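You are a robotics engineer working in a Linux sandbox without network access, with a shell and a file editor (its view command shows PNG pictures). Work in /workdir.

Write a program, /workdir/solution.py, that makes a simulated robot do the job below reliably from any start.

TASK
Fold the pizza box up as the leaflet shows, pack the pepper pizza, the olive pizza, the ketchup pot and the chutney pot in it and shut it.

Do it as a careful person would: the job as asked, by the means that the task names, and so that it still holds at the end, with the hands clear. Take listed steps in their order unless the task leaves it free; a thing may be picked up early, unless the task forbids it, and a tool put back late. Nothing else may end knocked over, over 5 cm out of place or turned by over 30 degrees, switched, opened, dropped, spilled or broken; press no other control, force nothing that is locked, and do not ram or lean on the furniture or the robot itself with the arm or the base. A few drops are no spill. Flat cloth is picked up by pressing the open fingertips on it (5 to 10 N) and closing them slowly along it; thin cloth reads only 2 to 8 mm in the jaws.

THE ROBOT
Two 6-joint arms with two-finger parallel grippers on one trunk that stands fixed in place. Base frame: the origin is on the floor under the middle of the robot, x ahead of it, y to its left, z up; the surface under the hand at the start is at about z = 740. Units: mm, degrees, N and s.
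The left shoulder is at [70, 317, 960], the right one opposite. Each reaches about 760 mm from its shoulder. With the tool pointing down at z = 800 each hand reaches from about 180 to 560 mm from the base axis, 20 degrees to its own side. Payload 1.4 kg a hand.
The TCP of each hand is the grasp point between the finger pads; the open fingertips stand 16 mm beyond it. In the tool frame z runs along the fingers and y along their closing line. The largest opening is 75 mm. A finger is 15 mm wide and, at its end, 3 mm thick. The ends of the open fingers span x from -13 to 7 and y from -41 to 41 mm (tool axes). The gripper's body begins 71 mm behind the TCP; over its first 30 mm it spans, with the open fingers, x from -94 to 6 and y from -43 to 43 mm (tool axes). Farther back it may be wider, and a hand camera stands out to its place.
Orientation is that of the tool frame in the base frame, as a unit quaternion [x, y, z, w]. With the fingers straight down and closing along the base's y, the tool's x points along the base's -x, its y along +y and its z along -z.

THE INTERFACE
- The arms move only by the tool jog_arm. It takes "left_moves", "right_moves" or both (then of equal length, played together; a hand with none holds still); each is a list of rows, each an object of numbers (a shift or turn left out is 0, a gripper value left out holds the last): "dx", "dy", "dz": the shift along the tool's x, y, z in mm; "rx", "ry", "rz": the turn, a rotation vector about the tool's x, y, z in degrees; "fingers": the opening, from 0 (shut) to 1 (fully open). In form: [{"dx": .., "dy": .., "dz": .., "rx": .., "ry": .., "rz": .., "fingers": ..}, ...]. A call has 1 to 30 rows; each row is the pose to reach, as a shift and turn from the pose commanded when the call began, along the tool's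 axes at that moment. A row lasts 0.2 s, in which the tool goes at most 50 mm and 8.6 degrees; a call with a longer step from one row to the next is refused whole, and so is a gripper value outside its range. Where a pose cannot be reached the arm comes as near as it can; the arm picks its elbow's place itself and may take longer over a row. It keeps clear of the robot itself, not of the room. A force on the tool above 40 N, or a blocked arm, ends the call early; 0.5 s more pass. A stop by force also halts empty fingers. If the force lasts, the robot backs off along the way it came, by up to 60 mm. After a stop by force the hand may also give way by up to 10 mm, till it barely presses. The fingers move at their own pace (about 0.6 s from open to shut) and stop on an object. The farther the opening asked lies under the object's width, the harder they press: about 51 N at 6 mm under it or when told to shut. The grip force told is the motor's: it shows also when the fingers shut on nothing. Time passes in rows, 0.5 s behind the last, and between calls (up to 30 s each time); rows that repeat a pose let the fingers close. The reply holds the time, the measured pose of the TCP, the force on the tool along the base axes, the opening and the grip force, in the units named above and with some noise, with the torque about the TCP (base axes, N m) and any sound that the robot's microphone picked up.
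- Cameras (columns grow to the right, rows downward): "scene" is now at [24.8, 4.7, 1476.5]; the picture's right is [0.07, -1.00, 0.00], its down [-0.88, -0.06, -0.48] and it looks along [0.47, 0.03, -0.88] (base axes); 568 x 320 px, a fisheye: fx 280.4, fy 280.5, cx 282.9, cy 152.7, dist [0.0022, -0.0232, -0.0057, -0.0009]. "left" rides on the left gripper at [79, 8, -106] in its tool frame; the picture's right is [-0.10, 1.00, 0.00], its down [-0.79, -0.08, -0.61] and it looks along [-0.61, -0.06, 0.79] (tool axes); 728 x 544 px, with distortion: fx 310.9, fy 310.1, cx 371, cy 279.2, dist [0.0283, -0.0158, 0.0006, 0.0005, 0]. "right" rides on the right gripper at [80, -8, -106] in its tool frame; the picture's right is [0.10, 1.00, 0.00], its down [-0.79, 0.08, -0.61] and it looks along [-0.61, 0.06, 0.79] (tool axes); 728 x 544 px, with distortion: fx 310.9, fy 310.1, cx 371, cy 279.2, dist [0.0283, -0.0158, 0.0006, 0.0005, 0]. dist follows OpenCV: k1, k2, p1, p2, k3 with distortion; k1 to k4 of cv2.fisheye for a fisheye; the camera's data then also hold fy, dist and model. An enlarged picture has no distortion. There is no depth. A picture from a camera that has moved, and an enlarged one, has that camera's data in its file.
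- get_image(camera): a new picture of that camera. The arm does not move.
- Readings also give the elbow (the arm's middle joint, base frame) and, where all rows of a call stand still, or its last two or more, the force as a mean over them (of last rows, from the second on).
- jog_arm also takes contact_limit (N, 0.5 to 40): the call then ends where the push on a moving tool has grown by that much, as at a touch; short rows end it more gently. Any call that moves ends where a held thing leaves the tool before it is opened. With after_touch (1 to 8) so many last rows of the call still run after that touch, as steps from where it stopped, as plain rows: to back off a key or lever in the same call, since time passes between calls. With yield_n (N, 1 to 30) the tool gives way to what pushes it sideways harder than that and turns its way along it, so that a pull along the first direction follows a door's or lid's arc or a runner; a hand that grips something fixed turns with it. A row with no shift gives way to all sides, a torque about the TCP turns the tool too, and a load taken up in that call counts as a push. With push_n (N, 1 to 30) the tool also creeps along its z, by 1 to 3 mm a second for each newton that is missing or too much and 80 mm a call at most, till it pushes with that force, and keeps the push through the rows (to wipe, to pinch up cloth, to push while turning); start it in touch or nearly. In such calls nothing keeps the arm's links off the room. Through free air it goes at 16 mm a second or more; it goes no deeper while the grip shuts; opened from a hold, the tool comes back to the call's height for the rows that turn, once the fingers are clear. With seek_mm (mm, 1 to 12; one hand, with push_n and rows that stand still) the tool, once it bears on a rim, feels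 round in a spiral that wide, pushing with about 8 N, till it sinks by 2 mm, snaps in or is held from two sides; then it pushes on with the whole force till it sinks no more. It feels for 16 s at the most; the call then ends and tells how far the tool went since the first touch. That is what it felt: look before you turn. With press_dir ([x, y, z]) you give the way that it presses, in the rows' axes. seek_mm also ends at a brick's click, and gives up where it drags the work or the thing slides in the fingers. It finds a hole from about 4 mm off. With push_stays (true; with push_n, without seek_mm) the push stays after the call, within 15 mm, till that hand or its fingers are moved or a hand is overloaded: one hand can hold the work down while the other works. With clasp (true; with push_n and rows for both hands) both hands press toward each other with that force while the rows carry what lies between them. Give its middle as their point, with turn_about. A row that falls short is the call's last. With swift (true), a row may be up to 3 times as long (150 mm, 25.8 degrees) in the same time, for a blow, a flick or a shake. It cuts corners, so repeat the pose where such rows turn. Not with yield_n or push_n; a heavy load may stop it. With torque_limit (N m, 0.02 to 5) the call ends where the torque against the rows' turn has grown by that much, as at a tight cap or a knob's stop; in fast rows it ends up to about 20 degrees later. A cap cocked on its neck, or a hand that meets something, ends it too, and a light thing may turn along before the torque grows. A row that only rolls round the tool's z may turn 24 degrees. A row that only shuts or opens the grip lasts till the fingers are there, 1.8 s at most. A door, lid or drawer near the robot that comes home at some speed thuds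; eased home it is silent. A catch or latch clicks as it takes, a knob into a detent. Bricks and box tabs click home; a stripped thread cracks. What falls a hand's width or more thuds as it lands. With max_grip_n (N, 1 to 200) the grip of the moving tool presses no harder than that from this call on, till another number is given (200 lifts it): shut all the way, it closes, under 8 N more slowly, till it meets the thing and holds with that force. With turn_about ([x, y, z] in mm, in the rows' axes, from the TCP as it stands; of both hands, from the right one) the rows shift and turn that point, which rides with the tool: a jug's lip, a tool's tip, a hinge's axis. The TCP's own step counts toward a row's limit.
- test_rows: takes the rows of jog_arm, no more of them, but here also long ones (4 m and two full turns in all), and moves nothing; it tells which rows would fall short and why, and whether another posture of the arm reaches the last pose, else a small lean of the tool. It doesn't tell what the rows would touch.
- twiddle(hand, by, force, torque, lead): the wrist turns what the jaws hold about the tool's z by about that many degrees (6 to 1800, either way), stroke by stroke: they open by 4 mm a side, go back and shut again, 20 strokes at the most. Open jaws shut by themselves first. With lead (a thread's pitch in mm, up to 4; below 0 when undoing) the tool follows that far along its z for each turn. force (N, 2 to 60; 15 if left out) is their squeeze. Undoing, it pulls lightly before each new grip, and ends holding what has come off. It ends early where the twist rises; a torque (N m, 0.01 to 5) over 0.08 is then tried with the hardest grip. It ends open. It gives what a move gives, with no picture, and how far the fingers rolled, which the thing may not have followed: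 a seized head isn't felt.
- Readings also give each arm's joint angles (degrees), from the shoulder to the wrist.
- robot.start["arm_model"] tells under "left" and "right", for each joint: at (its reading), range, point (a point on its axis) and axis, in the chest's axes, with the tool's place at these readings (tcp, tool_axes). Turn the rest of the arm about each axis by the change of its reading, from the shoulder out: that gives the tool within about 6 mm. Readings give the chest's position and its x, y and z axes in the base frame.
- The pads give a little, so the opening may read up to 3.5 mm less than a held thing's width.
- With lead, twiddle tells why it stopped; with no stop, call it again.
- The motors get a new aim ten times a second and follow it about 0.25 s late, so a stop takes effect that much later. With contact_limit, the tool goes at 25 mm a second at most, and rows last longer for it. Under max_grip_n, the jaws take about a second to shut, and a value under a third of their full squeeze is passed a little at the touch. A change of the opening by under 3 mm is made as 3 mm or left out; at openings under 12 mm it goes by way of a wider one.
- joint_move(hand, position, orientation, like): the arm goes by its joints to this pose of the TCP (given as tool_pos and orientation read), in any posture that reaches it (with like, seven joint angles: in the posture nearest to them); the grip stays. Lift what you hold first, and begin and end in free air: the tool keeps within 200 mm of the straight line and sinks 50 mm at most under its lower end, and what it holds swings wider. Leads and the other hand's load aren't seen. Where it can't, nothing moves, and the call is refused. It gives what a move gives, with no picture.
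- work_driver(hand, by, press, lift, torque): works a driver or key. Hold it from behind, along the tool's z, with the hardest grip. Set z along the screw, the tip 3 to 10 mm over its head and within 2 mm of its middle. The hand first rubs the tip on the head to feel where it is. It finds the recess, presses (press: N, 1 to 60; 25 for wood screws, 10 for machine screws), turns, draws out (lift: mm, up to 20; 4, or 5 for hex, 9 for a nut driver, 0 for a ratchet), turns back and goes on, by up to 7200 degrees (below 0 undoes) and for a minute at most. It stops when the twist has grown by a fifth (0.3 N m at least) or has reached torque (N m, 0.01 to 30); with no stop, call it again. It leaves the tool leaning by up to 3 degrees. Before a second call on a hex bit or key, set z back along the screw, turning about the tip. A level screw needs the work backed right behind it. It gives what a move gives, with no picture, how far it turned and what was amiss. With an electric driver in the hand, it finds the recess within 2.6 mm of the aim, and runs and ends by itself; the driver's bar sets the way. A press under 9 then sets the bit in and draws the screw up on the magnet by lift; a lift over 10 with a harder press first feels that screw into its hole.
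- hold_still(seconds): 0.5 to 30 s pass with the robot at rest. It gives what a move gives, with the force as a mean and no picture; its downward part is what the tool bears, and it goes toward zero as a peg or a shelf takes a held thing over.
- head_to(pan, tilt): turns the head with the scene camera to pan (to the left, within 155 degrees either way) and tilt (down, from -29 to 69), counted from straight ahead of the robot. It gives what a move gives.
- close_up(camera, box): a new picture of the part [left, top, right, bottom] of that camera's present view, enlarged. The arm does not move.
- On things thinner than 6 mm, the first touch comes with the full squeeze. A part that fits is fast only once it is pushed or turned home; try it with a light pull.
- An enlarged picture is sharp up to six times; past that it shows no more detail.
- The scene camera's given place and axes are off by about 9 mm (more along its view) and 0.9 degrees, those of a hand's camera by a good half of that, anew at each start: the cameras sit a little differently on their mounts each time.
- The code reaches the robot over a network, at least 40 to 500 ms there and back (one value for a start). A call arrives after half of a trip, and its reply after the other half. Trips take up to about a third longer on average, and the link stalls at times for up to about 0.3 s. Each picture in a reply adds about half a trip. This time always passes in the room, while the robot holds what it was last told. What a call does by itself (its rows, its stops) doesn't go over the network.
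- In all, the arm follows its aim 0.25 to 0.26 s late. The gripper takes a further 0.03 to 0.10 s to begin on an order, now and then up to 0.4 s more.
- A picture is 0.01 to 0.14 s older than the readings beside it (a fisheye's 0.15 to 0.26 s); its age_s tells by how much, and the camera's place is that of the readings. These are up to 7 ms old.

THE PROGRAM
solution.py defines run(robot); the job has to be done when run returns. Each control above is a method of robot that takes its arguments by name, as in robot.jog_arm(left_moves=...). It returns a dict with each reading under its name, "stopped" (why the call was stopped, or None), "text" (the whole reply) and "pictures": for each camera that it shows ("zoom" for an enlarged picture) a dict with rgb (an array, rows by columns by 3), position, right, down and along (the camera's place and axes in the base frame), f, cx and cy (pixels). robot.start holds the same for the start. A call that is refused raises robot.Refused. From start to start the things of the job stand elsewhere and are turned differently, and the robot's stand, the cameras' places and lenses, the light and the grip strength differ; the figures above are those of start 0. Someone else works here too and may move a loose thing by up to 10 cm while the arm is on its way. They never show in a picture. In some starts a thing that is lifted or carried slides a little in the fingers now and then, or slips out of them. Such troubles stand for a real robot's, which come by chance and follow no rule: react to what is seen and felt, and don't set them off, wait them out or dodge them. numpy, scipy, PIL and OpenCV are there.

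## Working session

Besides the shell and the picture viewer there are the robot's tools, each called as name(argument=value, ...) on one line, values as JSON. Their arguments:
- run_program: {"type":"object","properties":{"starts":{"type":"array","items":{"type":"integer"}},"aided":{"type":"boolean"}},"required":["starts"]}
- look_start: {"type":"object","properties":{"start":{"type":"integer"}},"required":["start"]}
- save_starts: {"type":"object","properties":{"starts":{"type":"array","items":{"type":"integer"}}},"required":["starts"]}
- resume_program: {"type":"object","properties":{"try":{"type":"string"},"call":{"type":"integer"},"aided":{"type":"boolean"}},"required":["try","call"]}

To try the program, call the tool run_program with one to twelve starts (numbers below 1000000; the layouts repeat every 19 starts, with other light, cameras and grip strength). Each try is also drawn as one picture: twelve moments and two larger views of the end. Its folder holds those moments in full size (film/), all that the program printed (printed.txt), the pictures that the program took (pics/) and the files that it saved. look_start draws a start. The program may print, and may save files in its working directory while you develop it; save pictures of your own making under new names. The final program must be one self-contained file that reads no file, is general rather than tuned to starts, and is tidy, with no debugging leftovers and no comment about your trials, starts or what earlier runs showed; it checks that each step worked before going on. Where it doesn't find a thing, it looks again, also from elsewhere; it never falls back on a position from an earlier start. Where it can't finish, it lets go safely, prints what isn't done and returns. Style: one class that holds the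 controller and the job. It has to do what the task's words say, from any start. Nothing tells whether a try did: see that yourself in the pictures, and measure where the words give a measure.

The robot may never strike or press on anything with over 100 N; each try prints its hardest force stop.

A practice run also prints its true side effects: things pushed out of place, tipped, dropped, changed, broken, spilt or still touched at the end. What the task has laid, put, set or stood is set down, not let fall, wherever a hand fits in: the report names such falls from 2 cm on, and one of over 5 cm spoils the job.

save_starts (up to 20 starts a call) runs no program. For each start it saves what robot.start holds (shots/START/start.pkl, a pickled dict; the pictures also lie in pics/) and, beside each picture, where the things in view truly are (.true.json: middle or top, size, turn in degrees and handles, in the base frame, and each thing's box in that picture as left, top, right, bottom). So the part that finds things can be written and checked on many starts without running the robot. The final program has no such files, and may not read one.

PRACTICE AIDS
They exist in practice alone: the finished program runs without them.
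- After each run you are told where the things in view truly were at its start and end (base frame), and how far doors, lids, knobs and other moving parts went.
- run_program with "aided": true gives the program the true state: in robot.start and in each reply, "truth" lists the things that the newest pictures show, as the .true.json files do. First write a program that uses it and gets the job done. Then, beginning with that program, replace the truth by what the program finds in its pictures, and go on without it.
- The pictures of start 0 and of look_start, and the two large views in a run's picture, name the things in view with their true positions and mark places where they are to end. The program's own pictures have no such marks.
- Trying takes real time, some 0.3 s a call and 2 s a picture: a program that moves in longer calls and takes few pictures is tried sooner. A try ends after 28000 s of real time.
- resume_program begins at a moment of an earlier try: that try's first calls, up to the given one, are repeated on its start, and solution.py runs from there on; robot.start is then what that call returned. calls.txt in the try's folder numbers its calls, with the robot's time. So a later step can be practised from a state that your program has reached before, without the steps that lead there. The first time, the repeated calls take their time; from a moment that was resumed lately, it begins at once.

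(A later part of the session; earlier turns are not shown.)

```bash
cd /workdir; cat src/c4_box.py src/d_plan.py
```

```text
    # ---------------------------------------------------------------- seeing how far the box is folded

    def box_maps(self, view, scale):
        """What speaks for card at each pixel of a view, and for an edge in each of six directions."""
        pale, _, bright = self.colours(view)
        dark = cv2.morphologyEx(np.uint8(bright < -1.1), cv2.MORPH_OPEN, np.ones((5, 5)))
        seen = ~self.hidden(view) & (cv2.dilate(dark, np.ones((7, 7))) == 0)
        floor = self.table_room(self.on_table(view, self.pixels(view), 0)) < 8
        card = (np.clip(pale, 0.15, 0.75) - 0.45) / 0.6 * (seen & ~floor)
        blue = cv2.GaussianBlur(np.log(view['rgb'][..., 2] + np.float32(20)), (0, 0), 0.9)
        dy, dx = np.gradient(blue)
        weight = seen * (cv2.dilate(pale, np.ones((5, 5))) > 0.6)
        edges = []
        for c, s in zip(*cos_sin(np.arange(0, 180, 30))):
            strength = np.clip((abs(c * dy - s * dx) - abs(c * dx + s * dy) - 0.006) / 0.03, 0, 1)
            edges.append(cv2.GaussianBlur(np.float32(strength * weight), (0, 0), 1.3 * scale) - 0.08 * seen)
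        return cv2.resize(np.float32(card), None, fx=0.5, fy=0.5, interpolation=cv2.INTER_AREA), np.float32(edges)

    def agreement(self, view, maps, scale, states):
        """How well a view agrees with each state of the box: its pose of four numbers and its creases' angles."""
        card, edges = maps
        origin, frame = self.box_frame(states[:, :4])
        axes, shifts = (np.stack(part, 1) for part in zip(*self.panel_frames(dict(zip(self.angles, states[:, 4:].T))).values()))
        axes, shifts = frame[:, None] @ axes, origin[:, None] + apply(frame[:, None], shifts)
        eyes = ((view['position'] - shifts)[..., None, :] @ axes)[..., 0, :]

        covered = np.zeros((len(states),) + card.shape, np.uint8)
        for number, outline in enumerate(self.outlines):
            face = shifts[:, number] + CARD * axes[:, number, :, 2] * (eyes[:, number, 2:] > CARD / 2)
            pixels = self.project(view, face[:, None] + outline @ axes[:, number, :, :2].transpose(0, 2, 1))[0]
            for mask, polygon in zip(covered, np.int32(np.clip(4 * pixels - 2, -3e4, 3e4))):
                cv2.fillPoly(mask, [polygon], 1, shift=3)
        area = np.array([cv2.sumElems(cv2.bitwise_and(card, card, mask=mask))[0] for mask in covered]) * 4 / scale ** 2

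        panel, places, outward = (part[::2] for part in self.rim)
        points = shifts[:, panel] + apply(axes[:, panel], places)
        pixels = self.project(view, points)[0]
        along = self.project(view, points + apply(axes[:, panel], np.cross(Z, outward)))[0] - pixels
        direction = np.round(np.degrees(np.arctan2(along[..., 1], along[..., 0])) / 30) % 6
        found = map_coordinates(edges, [direction, pixels[..., 1], pixels[..., 0]], order=1)
        for number, outline in enumerate(self.outlines):
            local, eye = (points - shifts[:, number, None]) @ axes[:, number] - CARD / 2 * Z, eyes[:, number, None]
            crossing = local[..., :2] + (eye - local)[..., :2] * local[..., 2:] / (local[..., 2:] - eye[..., 2:] + 1e-6)
            found *= ~((local[..., 2] * np.sign(eye[..., 2]) < -2) & ((crossing > outline.min(0)) & (crossing < outline.max(0))).all(-1))
        return area / 40 + (found * np.minimum(np.linalg.norm(along, axis=-1) / scale, 1.3)).sum(1)

    def fit_box(self, view, doubts, doubt=8.0):
        """The pose and the angles of the box that agree best with a view. The doubts tell by how much the angles
        of some creases may have changed, the doubt how far the box may have moved."""
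        scale = view['f'][0] / (np.linalg.norm(self.in_room(np.zeros(3)) - view['position']) if view['camera'] == 'scene' else 220)
        maps = self.box_maps(view, scale)
        expected = np.r_[self.box[:3], 0, list(self.angles.values())]
        spread = np.r_[doubt, doubt, doubt / 2.5, 3 if view['camera'] in HANDS else 0.1, [max(doubts[name], 0.1) for name in self.angles]]
        state, units = expected.copy(), np.eye(len(expected))

        def best(steps):
            states = state + np.vstack([0 * state, steps])
            states[:, 4:] = np.clip(states[:, 4:], -4, 135)
            scores = self.agreement(view, maps, scale, states) - 0.7 * np.log1p(((states - expected) / spread) ** 2).sum(1)
            return states[scores.argmax()], scores.max()

        for reach in (1, 0.5, 0.2):
            for size in (1, 0.6, 0.35, 0.2):
                steps = np.zeros((40, len(state)))
                steps[:, :4] = self.random.normal(size=(40, 4)) * spread[:4] * size * reach
                state, score = best(steps)
            for number in np.argsort(-spread[4:], kind='stable') + 4:
                if spread[number] > (1 if reach == 0.5 else 3):
                    span = 3 * spread[number] * (1 if reach > 0.2 else 0.15)
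                    state, score = best(np.linspace(-span, span, 7 + 2 * int(span / 3))[:, None] * units[number])
        return state[:4], dict(zip(self.angles, state[4:])), score

    # ---------------------------------------------------------------- choosing hands and postures

    @staticmethod
    def tool_axes(push, back=0.0, lean=0.0, flip=1):
        """Fingers down and closing along the way of the push; leaning back from that way, and sideways."""
        upright = np.stack([np.cross(flip * push, -Z), flip * push, -Z], 1)
        return turn(back * np.cross(push, Z)) @ upright @ about(1, lean)

    @staticmethod
    def option(axes, places, opening, finger=0, cost=0.0, **more):
        """One way to do a step: the places that a fingertip passes in the box frame, with the tool's axes."""
        places = np.array(places, float)
        axes = np.broadcast_to(axes, (len(places), 3, 3))
        return dict(axes=axes, tcp=places - axes @ vec(0, finger * opening / 2, TIP), opening=opening,
                    finger=finger, cost=cost, **more)

    def clear_of_card(self, options, angles, skip, wanted=8.0):
        """The options in which the hand keeps off the panels that it isn't meant to touch."""
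        balls = self.hand_balls(options[0]['opening'])
        middles = np.array([o['tcp'][:, None] + balls[:, :3] @ o['axes'].transpose(0, 2, 1) for o in options])
        distance = (self.card_distance(middles, angles, skip) - balls[:, 3]).min((1, 2))
        return [dict(o, cost=o['cost'] + max(wanted - d, 0) / wanted) for o, d in zip(options, distance) if d > 0]

    @staticmethod
    def tightness(room, least, ample):
        """The cost of having little room."""
        return np.where(room > least, 5 * np.maximum((ample - room) / (ample - least), 0) ** 3, np.inf)

    def rate(self, hand, options, boxes, avoid=None):
        """The cost of each option for a hand, with the box at each of these places; and the joint angles."""
        origin, frame = self.box_frame(boxes)
        frame = frame[:, None, None]
        tcp = origin[:, None, None] + apply(frame, [o['tcp'] for o in options])
        q = self.solve(hand, tcp, frame @ np.array([o['axes'] for o in options]))
        margin = self.joint_margin(hand, q).min(-1)
        usable = (margin > 1) & (abs(np.diff(q[..., 5])).max(-1, initial=0) < 150)
        middles, radii = self.arm_balls(hand, q[usable], options[0]['opening'])
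        room = np.full(margin.shape, -1.0)
        avoid = self.loose_things() if avoid is None else avoid
        near = self.things_distance(middles, [name for name in self.things if name not in avoid]) + 8
        guarded = box_distance(self.arm_balls(hand, q[usable] - self.offsets[hand], options[0]['opening'])[0], *PLATFORM) - 14
        room[usable] = (np.minimum(self.room_distance(middles), np.minimum(near, guarded)) - radii).min((-1, -2))
        cost = [o['cost'] for o in options] + self.tightness(margin, 1, 15) + self.tightness(room, 4, 26)
        if 'foot' in options[0]:
            feet = origin[:, None] + apply(frame[:, 0], [o['foot'] for o in options])
            cost = cost + self.tightness(self.table_room(feet), 6, 25)
        return cost, q

    def choose(self, works, holds, boxes, fares, hands=HANDS):
        """The cheapest place for the box, with an option for the working hand and one for the other."""
        best = (np.inf, self.box, None, None)
        for hand in hands:
            work_cost, work_q = self.rate(hand, works, boxes)
            order = np.argsort(work_cost.min(1) + fares)[:np.isfinite(work_cost.min(1)).sum()]
            if len(order) == 0:
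                continue
            order = order[np.unique(np.int32(np.linspace(0, 1, 90) ** 2 * (len(order) - 1)))]
            if holds is None:
                n, i = order[0], work_cost[order[0]].argmin()
                best = min(best, (fares[n] + work_cost[n, i], boxes[n], dict(works[i], hand=hand), None), key=lambda plan: plan[0])
                continue
            hold_cost, hold_q = self.rate(OTHER[hand], holds, boxes[order])
            bound = work_cost[order].min(1) + hold_cost.min(1) + fares[order]
            for m in np.argsort(bound):
                if bound[m] >= best[0]:
                    break
                n = order[m]
                i, j = (np.argsort(cost)[:min(most, np.isfinite(cost).sum())] for cost, most in ((work_cost[n], 24), (hold_cost[m], 70)))
                gap = self.gap(self.arm_balls(hand, work_q[n, i][:, None, works[0].get('alone', 0):], works[0]['opening']),
                               self.arm_balls(OTHER[hand], hold_q[m, j][None, :, -1:], holds[0]['opening'])).min(-1)
                total = fares[n] + work_cost[n, i][:, None] + hold_cost[m, j] + self.tightness(gap, 18, 60)
                a, b = np.unravel_index(total.argmin(), total.shape)
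                if total[a, b] < best[0]:
                    best = (total[a, b], boxes[n], dict(works[i[a]], hand=hand), dict(holds[j[b]], hand=OTHER[hand]))
        return best

    def hold_options(self, spots, angles):
        """Ways to press the base on the table with the shut fingers."""
        options = []
        tilts = [(0, 0)] + list(itertools.product((20, 36), range(0, 360, 45)))
        for spot, (tilt, toward), roll in itertools.product(spots, tilts, range(0, 360, 60)):
            axes = turn(tilt * vec(*cos_sin(toward), 0)) @ about(2, roll) @ np.diag([-1.0, 1, -1])
            options.append(self.option(axes, [vec(*spot[:2], CARD + 60), vec(*spot[:2], CARD)], 0, cost=spot[2] + (tilt / 50) ** 2, spot=vec(*spot[:2], CARD), foot=vec(*spot[:2], 0)))
        return self.clear_of_card(options, angles, ['base'] + [name for name in angles if self.lies_flat(name, angles)])

    def lies_flat(self, name, angles):
        return name == 'base' or (abs(angles[name]) < 8 and self.lies_flat(PANELS[name][0], angles))
```

```bash
cd /workdir; cat src/e_fold.py src/f_straddle.py
```

```text
    # ---------------------------------------------------------------- strokes

    def on_panel(self, name, point, **changes):
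        """Where a point of the flat blank lies in the box frame, with some creases at other angles."""
        angles = dict(self.angles, **{key.replace('_', ' '): value for key, value in changes.items()})
        axes, shift = self.panel_frames(angles)[name]
        return shift + axes @ vec(*point)

    def stroke(self, way, place, force=(0, 0, 0), opening=None, axes=None):
        """The waypoint for the working fingertip of an option at a place in the box frame, or in the option's own."""
        origin, frame = self.box_frame(way.get('frame'))
        return self.waypoint(way['hand'], origin + frame @ place, frame @ (way['axes'][0] if axes is None else axes),
                             way['opening'] if opening is None else opening, way['finger'], frame @ vec(*force))

    def felt(self, way):
        """Where the working fingertip is, in the box frame."""
        origin, frame = self.box_frame(way.get('frame'))
        return (self.fingertip(way['hand'], way['finger']) - origin) @ frame

    def press(self, hold):
        """Presses the base on the table."""
        hand, spot = hold['hand'], hold['spot']
        self.settle(hand, self.stroke(hold, spot + 10 * Z))
        self.move({hand: [self.stroke(hold, spot - 3 * Z)]}, 5)
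        spot = self.felt(hold)
        self.move({hand: [self.stroke(hold, spot, -force * Z) for force in (8, 16, 24)]}, 8)
        self.bear_down(hand, self.stroke(hold, spot, -24 * Z), 0, 23)
        self.st('hold', hand)

    def let_up(self, hold):
        spot = self.felt(hold)
        self.move({hold['hand']: [self.stroke(hold, spot, -6 * Z), self.stroke(hold, spot + 8 * Z), self.stroke(hold, spot + 68 * Z)]}, 20)

    def ear_pose(self, ear, flip, lean, angle, side):
        """The place between the fingertips and the tool's axes that hold an ear at these angles of its own and of its side."""
        sign, end = SIDES[ear.split()[0]], 1 if 'back' in ear else -1
        axes, shift = self.panel_frames({**self.angles, ear: angle, PANELS[ear][0]: side})[ear]
        grasp = np.stack([flip * end * Y, np.cross(-sign * X, flip * end * Y), -sign * X], 1) @ about(1, -flip * lean)
        return shift + axes @ vec(sign * 131, end * (93.1 + 40 - lean / 8), CARD / 2), axes @ grasp

    def ear_options(self, ear):
        """Ways to take an ear from above and turn it in, all the way or a part of it."""
        options, start = [], self.angles[ear]
        grasps = [(1, 0), (1, 14), (1, 28), (-1, -24), (-1, -12), (-1, 0), (-1, 12), (-1, 24)]
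        for (flip, lean), askew, (most, cost) in itertools.product(grasps, (0, 24), ((145, 0), (132, 0.6), (100, 2.8), (80, 3.2))):
            if most > 100 or start < 30:
                above = self.ear_pose(ear, flip, lean, start, 86)[0] + 50 * Z
                places, axes = zip(*[self.ear_pose(ear, flip, lean, angle, 86) for angle in np.linspace(start + askew, most, 5)])
                options.append(self.option(np.array([axes[0], *axes]), [above, *places], 44, cost=cost + (lean / 40) ** 2 + askew / 80,
                                           flip=flip, lean=lean, most=most, askew=askew))
        return options

    def fold_ear(self, way, ear):
        hand, side, most = way['hand'], self.angles[PANELS[ear][0]], way['most']

        def hold(angle, side, opening, height=0.0, askew=0.0):
            place = self.ear_pose(ear, way['flip'], way['lean'], angle, side)[0]
            axes = self.ear_pose(ear, way['flip'], way['lean'], angle + askew, side)[1]
            return self.stroke(way, place + height * Z, opening=opening, axes=axes)

        start, upright = self.angles[ear], max(side, 84)
        self.settle(hand, hold(start, side, 44, 30, way['askew']))
        self.move({hand: [hold(start, side, 44, 0, way['askew']), hold(start, side, 16, 0, way['askew']),
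                          hold(start + way['askew'], upright, 0)]}, 10, rest=4, max_grip_n=25)
        self.st('grip', hand)
        start += way['askew']
        self.doubts[ear] = 30
        for part in np.array_split(np.linspace(start, most, 24), 3):
            self.move({hand: [hold(angle, upright, 0) for angle in part]}, 12)
            self.st(f'ear {part[-1]:.0f}', hand)
        self.snap()
        self.call('hold_still', seconds=20 if most == 132 else 8)
        rest = 0.62 * most
        self.expect(20, **{ear: 0.6 * most - 2})
        self.doubts[PANELS[ear][0]] = 0 if self.locked else 6
        self.move({hand: [hold(angle, upright, 0) for angle in np.linspace(most, rest, 10)] + [hold(rest, upright, 30)] * 3 + [hold(rest, upright, 30, 55)]}, 15)
        self.st('rest', hand)

    def front_options(self):
        """Ways to raise the front wall with one finger and to fold its inner wall down with the other."""
        path = [(-185, 95, 0), (-185, 35, 0), (-155, 80, -18), (-152, 2, 14), (-98, 45, 14), (-98, 45, 40), (-98, 22, 0), (-98, 75, 0)]
        return [self.option([self.tool_axes(Y, back, lean, flip) for _, _, back in path], [(x, y, z) for y, z, _ in path], OPEN, -flip,
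                            (lean / 45) ** 2 + abs(x) / 100, x=x, lean=lean, flip=flip)
                for x, lean, flip in itertools.product((-20, 0, 20), (-30, -15, 0, 15, 30), (1, -1))]

    def lift_front(self, way):
        """Pulls the front wall off the table by the upright inner wall."""
        hand, wall = way['hand'], self.angles['front wall']
        slope = wall + self.bent('inner wall')

        def hold(share, opening, height=0.0):
            angle, upright = wall + share * (56 - wall), slope + share * (108 - slope)
            place = self.on_panel('inner wall', (way['x'], -178, CARD / 2), front_wall=angle, wall_top=upright - angle - self.angles['inner wall'])
            axes = self.tool_axes(Y, np.clip(90 - upright, -18, 14), way['lean'], way['flip'])
            return self.stroke(dict(way, finger=0), place + height * Z, opening=opening, axes=axes)

        self.settle(hand, hold(0, 50, 35))
        self.move({hand: [hold(0, 50), hold(0, 16), hold(0, 0)]}, 10, rest=4, max_grip_n=30)
        self.st('grip', hand)
        self.move({hand: [hold(share, 0) for share in np.linspace(0, 1, 12)]}, 8, rest=2)
        self.st('lifted', hand)
        self.move({hand: [hold(share, 0) for share in np.linspace(1, 0.5, 5)] + [hold(0.5, 40)] * 3 + [hold(0.5, 40, 40)]}, 10)
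        self.st('rest', hand)

    def lock_front(self, way):
        hand, x = way['hand'], way['x']

        def spot(y, z, back, opening=OPEN, push=0.0, down=0.0, asked=None):
            axes = self.tool_axes(Y, back, way['lean'], way['flip'])
            row = self.stroke(way, vec(x, y, z), push * Y, opening, axes)
            row[:6] += self.spring(hand, row[:6], vec(0, -way['finger'] * opening / 2, TIP), -down * Z)
            return np.r_[row[:6], opening if asked is None else asked]

        def behind(angle):
            _, y, z = self.on_panel('front wall', (0, -152, -1), front_wall=angle)
            height = min(z - 4, 16)
            return spot(y + height * 0.25, min(z - height + max(angle - 70, 0) / 2, 45), 14, push=2 + angle / 30)

        wall = self.angles['front wall']
        _, y, z = self.on_panel('front wall', (0, -152, -1))
        self.move({hand: [spot(y - 12, 75, 14)]}, 20)
        self.settle(hand, spot(y - 12, z + 15, 14))
        self.move({hand: [spot(y - 12, max(z - 16, 1), 14)]}, 10)
        self.move({hand: [behind(angle) for angle in np.linspace(wall, 90, 12)]}, 8)
        self.st('wall', hand, way['finger'])
        self.move({hand: [spot(-98.1, 44, back, push=5) for back in (20, 27, 34, 40)]}, 8)
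        self.st('tilted', hand, way['finger'])
        self.snap()
        rows = []
        for slope, back, radius in ((36, 40, 33), (20, 34, 33), (0, 23, 33), (-20, 15, 33), (-35, 11, 34), (-50, 7, 36), (-60, 3, 39)):
            c, s = cos_sin(slope)
            ahead, z = 8.2 + radius * c - 1.5 * s, 52 + radius * s + 1.5 * c + (4 if slope > 30 else 0)
            tilt = cos_sin(back)
            rows += [spot(-98.1, z - ahead * tilt[1] / tilt[0], back, ahead / tilt[0], 4, 6 * c * (slope < 10))] * 2
        self.move({hand: rows}, 6, max_grip_n=200)
        self.st('down', hand, way['finger']); self.st('   B', hand, -way['finger'])
        self.heard = ''
        for height in (14, 11, 8):
            self.move({hand: [spot(-98.1, height, 0, 28, 3)]}, 6, max_grip_n=200)
            self.move({hand: [spot(-98.1, height, 0, 12, 3, 0, 0)]}, 4, rest=6)
            self.st('pinch', hand, way['finger'])
            if self.reading[hand + '_grip_width'] < 12:
                self.move({hand: [spot(-98.1, height, 0, 10, 0, 0, 0)]}, rest=10, max_grip_n=4)
                self.st('eased', hand, way['finger'])
                if 'click' not in self.heard:
                    self.move({hand: [spot(-98.1, height - 3, 0, 10, 0, 8, 0)]}, 3, rest=4, max_grip_n=8)
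                    self.st('dragged', hand, way['finger'])
            if 'click' in self.heard:
                break
        self.move({hand: [spot(-98.1 - gap, 14, 0, 10 + 2 * gap) for gap in (5, 10, 15)] + [spot(-113, 80, 0, 40)]}, 15, max_grip_n=200)
        self.st('rest', hand, way['finger'])
        return 'click' in self.heard

    # ---------------------------------------------------------------- folding a panel with one hand

    def straddle_options(self, name):
        """Ways to fold a panel with one hand: one finger pins its parent down, the other takes its edge."""
        hinge, push, width, shifts = self.crease_of(name)
        options = []
        for shift, lean, flip in itertools.product(shifts, (-26, -13, 0, 13), (1, -1)):
            if name.endswith('wall') and (lean > 0 or abs(shift + flip * (30 + 0.7 * lean)) > 3):
                continue
            middle = hinge + shift * np.cross(push, Z)
            near, far = middle + (OPEN - 6 - width) * push, middle + (width + 6) * push
            axes = [self.tool_axes(push, -tilt, lean, flip) for tilt in (0, 0, 20, TILT, TILT)]
            options.append(self.option(axes, [near + 65 * Z, near, near, near, far], OPEN, flip, (lean / 25) ** 2,
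                                       foot=middle + 15 * push, hinge=middle, push=push, width=width, lean=lean, flip=flip))
        family = [other for other in self.angles if name in (other, PANELS[other][0])] + ['wall top', 'front wall'] * name.endswith('wall')
        return self.clear_of_card(options, self.angles, family + [other for other in PANELS if self.lies_flat(other, self.angles)]) or options

    @staticmethod
    def crease_of(name):
        """A flat panel's crease, the way from its edge to the crease, its width and places along it."""
        if name == 'flap':
            return vec(0, 329.5, CARD / 2), -Y, 41.9, (-45, 0, 45)
        if name.endswith('wall'):
            shifts = (-30, -21, -12, 12, 21, 30)
            return (vec(0, -149, CARD / 2), Y, 50, shifts) if name == 'inner wall' else (vec(0, -96.6, CARD / 2), Y, 55, shifts)
        sign = SIDES[name.split()[0]]
        if name.endswith('wing'):
            return vec(sign * 97.1, 252, CARD / 2), -sign * X, 42.2, (-32, 0, 32)
        return vec(sign * 101.6, 0, CARD / 2), -sign * X, 49.9, (-60, -30, 0, 30, 60)

    def span(self, width, foothold, depth, angle):
        """The tool's tilt and opening at which the outer finger holds a panel at this angle, its edge so deep in the jaws."""
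        c, s = cos_sin(angle)
        ahead, up = foothold + width * c + CARD / 2 * s, width * s - CARD / 2 * c - CARD / 2
        tilt = min(np.degrees(np.arctan2(up, ahead) - np.arcsin(min(depth / np.hypot(ahead, up), 1))), TILT)
        if angle - tilt < 90 and angle < 90 + TILT:
            return tilt, np.dot((ahead, up), cos_sin(tilt))
        radius = min((foothold * cos_sin(TILT)[1] + CARD) / max(cos_sin(angle - TILT)[1], 0.1), width - 12)
        ahead, up = foothold + radius * c + CARD / 2 * s, radius * s - CARD / 2 * c - CARD / 2
        return np.degrees(np.arctan2(up, ahead)), np.hypot(ahead, up)

    def straddle(self, way, angle, goal):
        """One stroke that bends a panel on from this angle. Gives the angle at which it should come to rest."""
        hand, flip, push, width = way['hand'], way['flip'], way['push'], way['width']
        frame = self.box_frame(way['frame'])[1]
        c, s = cos_sin(angle)
        for foothold in np.arange(width + 7, 0, -0.5):
            depth = min(width * s, max(width - foothold * cos_sin(TILT)[1], 12))
            if self.span(width, foothold, depth, angle)[1] < OPEN - 6:
                break
        foot = way['hinge'] + foothold * push + (CARD / 2 + 6 * abs(cos_sin(way['lean'])[1])) * Z

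        def pose(place, tilt, opening, press, lift, asked):
            axes = self.tool_axes(push, -tilt, way['lean'], flip)
            row = self.stroke(way, place, -press * Z, opening, axes)
            q = self.stroke(way, place, opening=opening, axes=axes)[:6]
            row[:6] += self.spring(hand, q, vec(0, -flip * opening / 2, TIP), frame @ axes @ (-lift * Z))
            return np.r_[row[:6], asked]

        tilt, opening = self.span(width, foothold, depth, angle)
        lift = -3 if angle < 6 else 0
        self.settle(hand, pose(foot + 8 * Z, tilt, OPEN, 0, 0, OPEN))
        self.move({hand: [pose(foot - 3 * Z, tilt, OPEN, 0, 0, OPEN)]}, 4)
        foot = self.felt(way)
        trim = self.trim[hand]
        self.move({hand: [pose(foot, tilt, OPEN, press, lift, OPEN) for press in (10, 24)]}, 6)
        self.bear_down(hand, pose(foot, tilt, OPEN, 24, lift, OPEN), flip, 22)
        squeeze = np.interp(angle, [4, 20], [way.get('squeeze', 20), 12])
        self.move({hand: [pose(foot, tilt, opening, 28, lift, opening - 8)]}, 6, rest=3, max_grip_n=squeeze)
        self.st(f'squeeze{squeeze:.0f} a{angle:.0f} d{foothold:.0f} h{depth:.0f} t{tilt:.0f} w{opening:.0f}', hand, flip)
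        slack = self.reading[hand + '_grip_width'] - opening
        reached, steep, held = angle, 0.0, True
        while reached < goal and held:
            rows = []
            for _ in range(4 if reached < 8 else 3):
                reached = min(reached + 4 + reached / 30, goal)
                tilt, opening = self.span(width, foothold, depth, reached)
                steep = np.clip((reached - tilt - 25) / 25, 0, 1)
                opening += slack * (1 - steep)
                rows.append(pose(foot, tilt, opening, 31, 3 * (1 - steep), opening - 8 + 6.5 * steep))
                if tilt >= TILT and reached - tilt < 42 or tilt > TILT + 7:
                    goal = reached
            held = self.move({hand: rows}, 6, holding=steep < 0.9, max_grip_n=(squeeze if reached < 25 else 12) + 5 * steep)
            self.st(f'to {reached:.0f} t{tilt:.0f} w{opening:.0f}', hand, flip)
            held &= self.reading[hand + '_grip_width'] < opening + 4.5 and (depth > 10 or self.reading[hand + '_gripper_force'] > 1.5)
            lacking = np.clip(self.force(hand)[2], 20, 28) - self.force(hand)[2]
            self.trim[hand] = self.trim[hand] + self.spring(hand, rows[-1][:6], TIP * Z, -np.clip(lacking, -6, 6) * Z) * [1, 1, 1, 0, 0, 0]
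        if held and reached > 125:
            self.call('hold_still', seconds=15); self.st('dwell', hand, flip)
        foot, opening, tilt = np.r_[self.felt(way)[:2], foot[2]], self.reading[hand + '_grip_width'], max(tilt, 25 * steep)
        if held or depth > 10:
            stages = (min(opening + 8, OPEN), 20), ((opening + OPEN) / 2, 15), (OPEN, 10)
            self.move({hand: [pose(foot, tilt, wider, press, 0, wider) for wider, press in stages]}, 8, max_grip_n=200)
            opening = OPEN
        self.trim[hand] = trim
        self.move({hand: [pose(foot + height * Z, tilt, wider, 0, 0, wider) for height, wider in ((8, opening), (25, OPEN))]}, 14, rest=2, max_grip_n=200)
        self.st('rest', hand, flip)
        return max(0.58 * (reached - 13) + 0.075 * reached * (held and reached > 125), angle)
```

```bash
cd /workdir; cat src/j_job.py src/x_dev.py dev/base1.py dev/a1.py
```

```text
    # ---------------------------------------------------------------- keeping track

    def set_box(self, pose):
        """Notes a new place of the box, and of what is in it."""
        packed = {name: self.relative(place, self.box) for name, place in self.things.items() if name not in self.loose_things()}
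        self.box = pose[:3]
        self.things.update({name: self.absolute(place, self.box) for name, place in packed.items()})

    def expect(self, doubt, **angles):
        """Notes at what angles a stroke should have left some creases, and how unsure that is."""
        for key, angle in angles.items():
            self.angles[key.replace('_', ' ')], self.doubts[key.replace('_', ' ')] = angle, doubt

    def look(self):
        """Parks the arms and sees where the box stands and how far it is folded."""
        self.park(*HANDS)
        points = self.in_room(self.shape_points(self.angles))
        view = self.picture('scene', np.vstack([points + shift for shift in (vec(45, 45, 0), vec(-45, -45, 0), vec(45, -45, 50))]))
        pose, self.angles, _ = self.fit_box(view, self.doubts)
        self.set_box(pose)
        self.doubts = {name: min(doubt, 3) for name, doubt in self.doubts.items()}
        if self.bent('right wing') > 80 and self.angles['back wall'] < 30:
            self.look_at_things()

    def glance(self, way):
        """Sees the box from the hand that is about to work on it."""
        pose, angles, _ = self.fit_box(self.picture(way['hand']), self.doubts)
        self.angles.update({name: angles[name] for name, doubt in self.doubts.items() if doubt > 3})
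        self.set_box(pose)
        way['frame'] = pose

    def look_at_things(self):
        """Finds the tray, the pizzas and the pots."""
        def around(pose, reach):
            return self.picture('scene', self.grid(pose, reach, reach, 20).reshape(-1, 3))

        tray = self.things['tray']
        view = around(tray, 220)
        pose, _ = self.find_tray(view, tray, 120)
        self.things['tray'] = np.r_[pose[:2], tray[2] + (pose[2] - tray[2] + 90) % 180 - 90]
        views = [(view, pose, 190), (around(self.box, 150), self.box, 130)]
        for name in PLACES:
            found = [self.find_thing(view, name, middle, reach) for view, middle, reach in views]
            self.things[name] = max(found, key=lambda fit: fit[1])[0]

    # ---------------------------------------------------------------- the job

    def arrange(self, works, holds=None, shapes=()):
        """Chooses hands and postures for a step. Slides the box first where that makes the step easier."""
        for attempt in range(4):
            cost, _, way, hold = self.choose(works, holds, self.box[None], np.zeros(1))
            if any(self.box_room(self.box, shape) < 4 for shape in shapes):
                cost = np.inf
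            if cost < 1.5 + attempt or attempt == 3:
                break
            least, place, _, _ = self.choose(works, holds, *self.placements(*shapes))
            self.note('place', cost, least, place)
            if least >= cost - 0.2 or abs(place - self.box).max() < 1:
                break
            self.slide(place)
            self.look()
        if way is None:
            raise Trouble('no hand can get at it')
        self.note('plan', cost, way, hold)
        return way, hold

    def approach(self, way):
        """Brings a hand over its work and looks from there."""
        place = way['tcp'][0] + way['axes'][0] @ vec(0, way['finger'] * way['opening'] / 2, TIP)
        self.travel(way['hand'], self.stroke(way, place), rest=2)
        self.glance(way)

    def let_go(self):
        """Opens the hands a little and lifts them straight off their work."""
        for hand in HANDS:
            if abs(self.aimed_joints(hand) - PARKED).max() > 8:
                self.trim[hand], (position, axes) = np.zeros(6), self.pose(hand)
                opening = min(self.reading[hand + '_grip_width'] + 14, OPEN)
                for heights in ((0,), (0, 0, 0), (15, 40, 70)):
                    points = [np.r_[self.solve(hand, position + height * Z, axes), opening] for height in heights]
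                    self.play({hand: self.rows_through(hand, points, 20)}, max_grip_n=200)
                    self.anchor(hand)

    def bent(self, name):
        return self.angles[name] + (self.angles['wall top'] if name == 'inner wall' else 0)

    def bend(self, name):
        """Overbends a panel, stroke by stroke, till it stays up."""
        most, enough = BENDS[name.split()[-1]]
        way, _ = self.arrange(self.straddle_options(name))
        self.approach(way)
        start = self.box
        for _ in range(8):
            before = self.bent(name)
            if before >= enough or np.linalg.norm(self.box - start) > 35:
                break
            way['squeeze'] = self.random.choice([16, 22, 28])
            rest = self.straddle(way, before, most + 6 * (before > enough - 12))
            creases = ('wall top', name) if name == 'inner wall' else (name,)
            self.expect(25, **{crease: self.angles[crease] + (rest - before) / len(creases) for crease in creases})
            if name.endswith('side'):
                self.doubts.update({ear: 10 for ear in self.angles if PANELS[ear][0] == name})
            self.glance(way)
        self.move({way['hand']: [self.stroke(way, self.felt(way) + 45 * Z, axes=way['axes'][2])]}, 20)

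    def turn_ear(self, ear):
        spots = [(x, y, 0) for x in (-55, 0, 55) for y in (-55, 0, 60)]
        way, hold = self.arrange(self.ear_options(ear), self.hold_options(spots, self.angles))
        self.approach(hold)
        self.press(hold)
        self.doubts[ear] = max(self.doubts[ear], 8)
        self.approach(way)
        self.fold_ear(way, ear)
        self.let_up(hold)

    def roll_front(self):
        spots = [(x, y, 0) for x in (-55, 0, 55) for y in (20, 45, 70)]
        way, hold = self.arrange(self.front_options(), self.hold_options(spots, self.angles))
        self.approach(hold)
        self.press(hold)
        self.approach(way)
        if self.angles['front wall'] < 15:
            self.lift_front(way)
            self.expect(12, front_wall=19, wall_top=self.angles['wall top'])
            self.glance(way)
        self.expect(25, front_wall=self.angles['front wall'], wall_top=self.angles['wall top'], inner_wall=self.angles['inner wall'])
        self.locked = self.lock_front(way)
        if self.locked:
            self.expect(0, front_wall=90, wall_top=84, inner_wall=96, left_front_ear=90, right_front_ear=90, left_side=90, right_side=90)
        else:
            self.expect(25, front_wall=50, wall_top=80, inner_wall=30)
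        self.let_up(hold)

    def is_packed(self, name):
        x, y, angle = self.relative(self.things[name], self.box) - [*PLACES[name], 0]
        return abs(x) < 8 and abs(y) < 12 and (name.endswith('pot') or abs((angle + 90) % 180 - 90) < 12)

    def pack(self, name):
        """Puts a thing into the box, after bringing the box and the tray within one hand's reach."""
        for attempt in range(3):
            cost, way, goal = self.plan_carry(name)
            if cost < 1.5 + attempt or attempt == 2:
                break
            least, box, tray = self.plan_packing([other for other in PLACES if not self.is_packed(other)])
            self.note('packing', cost, least, box, tray)
            if not np.isfinite(least) or abs(np.r_[box - self.box, tray - self.things['tray']]).max() < 1:
                break
            if abs(box - self.box).max() > 1:
                self.slide(box)
                self.look()
            if abs(tray - self.things['tray']).max() > 1:
                self.home = self.things['tray'] if self.home is None else self.home
                self.draw_tray(tray)
            self.look()
        if not np.isfinite(cost):
            raise Trouble('no hand can get at it')
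        self.note('plan', cost, way)
        self.carry(name, way, goal)

    def tray_is_home(self):
        return self.home is None or (abs(self.things['tray'] - self.home) < [20, 20, 12]).all()

    def raise_back(self):
        shapes = [{**self.angles, 'lid': angle} for angle in (15, 30, 50, 75)]
        way, hold = self.arrange(self.shut_options(), self.wall_options(), shapes)
        self.approach(hold)
        self.hold_wall(hold)
        self.approach(way)
        self.raise_lid(way, hold)
        self.expect(20, back_wall=47, lid=36)

    def shut(self):
        way, post = self.arrange(self.tuck_options(), self.post_options())
        self.approach(way)
        self.shut_lid(way, post)
        self.expect(10, back_wall=88)
        self.expect(30, lid=90, flap=85)

    def get_ready(self):
        for hand in HANDS:
            q = self.aimed_joints(hand)
            self.move({hand: [np.r_[q[0], PARKED[1:5], q[5], OPEN], np.r_[PARKED, OPEN]]}, 45)
        self.call('head_to', pan=-8, tilt=62)
        self.call('hold_still', seconds=0.5)
        self.calibrate()
        self.look_at_things()

    def steps(self):
        """The steps of the job in their order: what to do, whether it is done, and how to do it."""
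        angles = self.angles
        raised = angles['back wall'] > 30

        def bend(name, settled):
            return f'fold the {name}', settled or self.bent(name) > BENDS[name.split()[-1]][1] - 4 - 12 * (name == 'flap'), self.bend, name

        def ears(end, settled):
            return [(f'turn in the {ear}', settled or angles[ear] > 72, self.turn_ear, ear) for ear in (f'left {end} ear', f'right {end} ear')]

        sides = [bend(f'{side} side', self.locked or angles[f'{side} front ear'] > 30) for side in SIDES]
        return [*sorted(sides, key=lambda step: not step[1] and self.choose(self.straddle_options(step[3]), None, self.box[None], np.zeros(1))[0]),
                *ears('front', self.locked), bend('inner wall', self.locked), ('lock the front wall', self.locked, self.roll_front),
                *ears('back', raised), *[bend(name, raised) for name in ('flap', 'left wing', 'right wing')],
                *[(f'pack the {name}', raised or self.is_packed(name), self.pack, name) for name in PLACES],
                ('put the tray back', self.tray_is_home(), self.draw_tray, self.home),
                ('raise the back wall', raised, self.raise_back),
                ('shut the lid', angles['back wall'] + angles['lid'] > 172, self.shut)]

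    def work(self):
        """Takes the first step that isn't done and looks at what came of it, till all are done."""
        tries = {}
        while True:
            left = [step for step in self.steps() if not step[1]]
            self.undone = [step[0] for step in left]
            if not left:
                return
            what, _, step, *arguments = left[0]
            tries[what] = tries.get(what, 0) + 1
            if tries[what] > 6:
                raise Trouble(f'could not {what}')
            try:
                step(*arguments)
            except Trouble as trouble:
                print(f'{what}: {trouble}')
                self.let_go()
            self.look()
            self.checkpoint(what)

import pickle, time, base64, zlib
np.set_printoptions(precision=1, suppress=True, linewidth=220)
SHORT={'lid flap':'flap','left lid wing':'left wing','right lid wing':'right wing'}
KNOWN={'mean force','time_s','tool_pos','orientation','contact_force','wrist_torque','grip_width','gripper_force','joint angles','elbow','chest position','chest axes','head pan, tilt','stopped','text','pictures','truth','arm_model'}
class Dev(PizzaBoxJob):
    def __init__(s, robot):
        s.T={}; s.calls=0; s.out=open('log.txt','w'); s.rec=[]; s.truth(robot.start); super().__init__(robot)
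    def truth(s,r):
        for t in r.get('truth',[]) or []: s.T[t['name']]=t
        s.seen=[t['name'] for t in r.get('truth',[]) or []]; s.when=getattr(s,'when',{}); s.when.update({SHORT.get(n[10:],n[10:]):s.calls for n in s.seen}); s.fresh=[n for n,c in s.when.items() if 0<=s.calls-c<3]
    def call(s,control,**kw):
        r=super().call(control,**kw); s.calls+=1; s.truth(r)
        if r.get('stopped'): s.log('STOPPED',r['stopped'])
        for k in r:
            if 'joints allow' not in k and k not in KNOWN and k.replace('left_','').replace('right_','') not in KNOWN and control not in('get_image','close_up'): s.log('KEY',control,k,str(r[k])[:150])
        return r
    def log(s,*a): print(f'[{s.calls} {s.reading["time_s"]:.0f}s]',*a,file=s.out,flush=True)
    def tang(s): return {SHORT.get(n[10:],n[10:]):t['now'] for n,t in s.T.items() if 'now' in t and n.startswith('pizza box')}
    def tbox(s): b=s.T['pizza box']; return vec(*b['centre'][:2],b['yaw'])
    def state(s): return ' '.join(f"{''.join(w[0] for w in n.split()).upper()}={a:.0f}" for n,a in s.tang().items() if abs(a-s.__dict__.setdefault('shown',{}).get(n,0))>1.5 and not s.shown.__setitem__(n,a))+f" box{s.tbox()}"+(f" tilt{s.T['pizza box']['tilt']}" if s.T['pizza box']['tilt'] else '')
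    def st(s,tag,h,finger=0):
        fr=s.box_frame()[1]; s.log(tag,h[0],'tip',s.in_box(s.fingertip(h,finger)),'F',s.force(h)@fr,'lag',(s.aimed_joints(h)-s.joints(h))[3:],'w',s.reading[h+'_grip_width'],'g',s.reading[h+'_gripper_force'],s.state())
    def snap(s,P=(0,0,20),n=62):
        u=np.clip(s.project(s.placed(s.overview),s.in_room([P]))[0][0],[n,n],[568-n,320-n]); s.call('close_up',camera='scene',box=[int(x) for x in(u[0]-n,u[1]-n,u[0]+n,u[1]+n)]); s.log('snap')
    def keep(s):
        s.rec.append((s.calls,s.tbox(),s.tang(),{h:s.joints(h) for h in HANDS},dict(s.opening))); pickle.dump(s.rec,open('rec.pkl','wb'))
    def save(s,tag):
        d={k:v for k,v in s.__dict__.items() if k not in('robot','out','rim','reading','rec','picture')}; d['reading']={k:v for k,v in s.reading.items() if k not in('pictures','text','truth','arm_model')}
        pickle.dump(d,open(f'state_{tag}.pkl','wb')); s.log('SAVED',tag,'call',s.calls)
    def restore(s,blob):
        d=pickle.loads(zlib.decompress(base64.b64decode(blob))); s.__dict__.update(d); s.adrift={h:True for h in HANDS}
    def route(s,h,goal,opening):
        t=time.process_time()
        try: return super().route(h,goal,opening)
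        finally:
            if time.process_time()-t>1.5: s.log('route cpu',h,round(time.process_time()-t,1),s.clearance(h,np.array([s.aimed_joints(h),goal]),opening),s.aimed_joints(h),goal)
    def trace(s,h,l,e): pass
    def final(s): s.shown={}; return s.state()
    def settle(s,h,goal,*a):
        super().settle(h,goal,*a); e=s.pose(h)[0]-s.chain(h,goal[:6])[0]
        if np.linalg.norm(e)>3: s.log('UNSETTLED',h,e@s.box_frame()[1],'q',s.joints(h),'lack',goal[:6]-s.joints(h),'trim',s.trim[h],'F',s.force(h))
    def show(s,*a): s.st(*a)
class E(Dev):
    """aided: truth stands in for the box fit; everything is recorded for offline tuning"""
    USE=0; zero=None
    def fake(s): return type(s.robot).__name__=='Fake'
    def note(s,tag,*a):
        def f(x):
            if isinstance(x,dict): return x['hand'][0]+str({k:(np.round(v,1).tolist() if k=='spot' else v) for k,v in x.items() if k in('flip','lean','x','most','askew','back','spot','side')})
            return np.round(x,2) if x is not None else ''
        s.log(tag,s.undone[0],*map(f,a),'box',s.box,'cpu',round(time.process_time()))
    def checkpoint(s,what): s.log('LOOKED',what,s.final()); s.save(str(s.calls)+'_'+what.replace(' ','_'))
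    def mapped(s,n):
        t=s.T[n]; p=s.absolute(s.relative(vec(*t['centre'][:2],t['yaw']),s.zero[0]),s.zero[1]); return p
    def calibrate(s):
        fits,tips=super().calibrate(); s.zero=(s.tbox(),s.box.copy())
        s.log('calibrated',s.box-s.tbox(),{c:(len(f),tips.get(c) is not None,round(abs(s.misfits(f,tips.get(c),s.offsets[c],s.mounts[c],s.box))[12:].max(),1)) for c,f in fits.items()})
    def view_of(s,camera,raw):
        v=super().view_of(camera,raw); v['call']=s.calls; return v
    def record(s,kind,view,**k):
        if s.fake(): return
        s.recs=getattr(s,'recs',0)+1
        st={a:getattr(s,a) for a in('box','angles','doubts','things','obstacles','table','palette','opening','offsets','mounts','locked')}
        png=cv2.imencode('.png',view['rgb'])[1]
        pickle.dump(dict(kind=kind,undone=s.undone[0],view={a:b for a,b in view.items() if a!='rgb'},png=png,state=st,q={h:s.joints(h) for h in HANDS},fresh=s.fresh,
            tbox=s.mapped('pizza box'),tang=s.tang(),tthings={n:s.mapped(n) for n in list(PLACES)+['serving tray'] if n in s.T},**k),open(f'rec_{s.calls:04d}_{s.recs:03d}.pkl','wb'))
    def peek(s,h):
        if not s.fake(): s.record('peek',s.picture(h))
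    def fit_box(s,view,doubts,doubt=8.):
        if s.fake(): return np.r_[s.box[:3],0],dict(s.angles),0
        s.record('box',view,doubt=doubt)
        p=s.mapped('pizza box'); p[2]=s.box[2]+(p[2]-s.box[2]+180)%360-180
        A={**s.angles,**{n:a for n,a in s.tang().items() if n in s.fresh}}
        if not s.USE: return np.r_[p,0],A,0
        q,B,sc=super().fit_box(view,doubts,doubt); bad={n:(round(A[n]),round(B[n])) for n in A if n in s.fresh and doubts[n]>3 and abs(A[n]-B[n])>9}
        miss=bad or (abs(q[:3]-p)>[10,10,4]).any(); s.log('MISS' if miss else 'fit',view['camera'],q-np.r_[p,0],{n:round(B[n]-A[n]) for n in A if doubts[n]>3},bad,round(sc))
        return (np.r_[p,0],A,sc) if miss and s.USE==1 else (q,B,sc)
    def sight(s,h,n):
        if s.fake(): return s.things[n]
        pic=s.picture; got=[]
        s.picture=lambda *a:got.append(pic(*a)) or got[-1]
        try: p=super().sight(h,n)
        finally: del s.picture
        s.record('sight',got[0],name=n); k='serving tray' if n=='tray' else n
        e=p-s.things[n]; s.log('sight',n,e)
        return p if s.USE==2 or (abs(e)<[10,10,6]).all() else s.things[n]
    def look_at_things(s):
        if s.fake() and len(s.things)>1: return
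        super().look_at_things()
        if s.fake(): return
        s.log('things',*[f"{n[:4]}{(p-s.mapped(k)+[0,0,90])%[1e9,1e9,180]-[0,0,90] if 0 else np.r_[(p-s.mapped(k))[:2],((p-s.mapped(k))[2]+90)%180-90]}" for n,p in s.things.items() for k in ['serving tray' if n=='tray' else n] if k in s.T and k in s.seen])
        if s.USE<2:
            for n in PLACES:
                if n in s.T and abs(s.mapped(n)-s.things[n])[:2].max()>12: s.log('MISS thing',n); s.things[n]=s.mapped(n)
def run(robot):
    s=E(robot)
    try:
        if BLOB: s.restore(BLOB)
        else: s.get_ready(); s.save('ready')
        s.work()
    except Trouble as e: print('NOT DONE',e)
    s.log('END',s.undone[:1],s.final())
```

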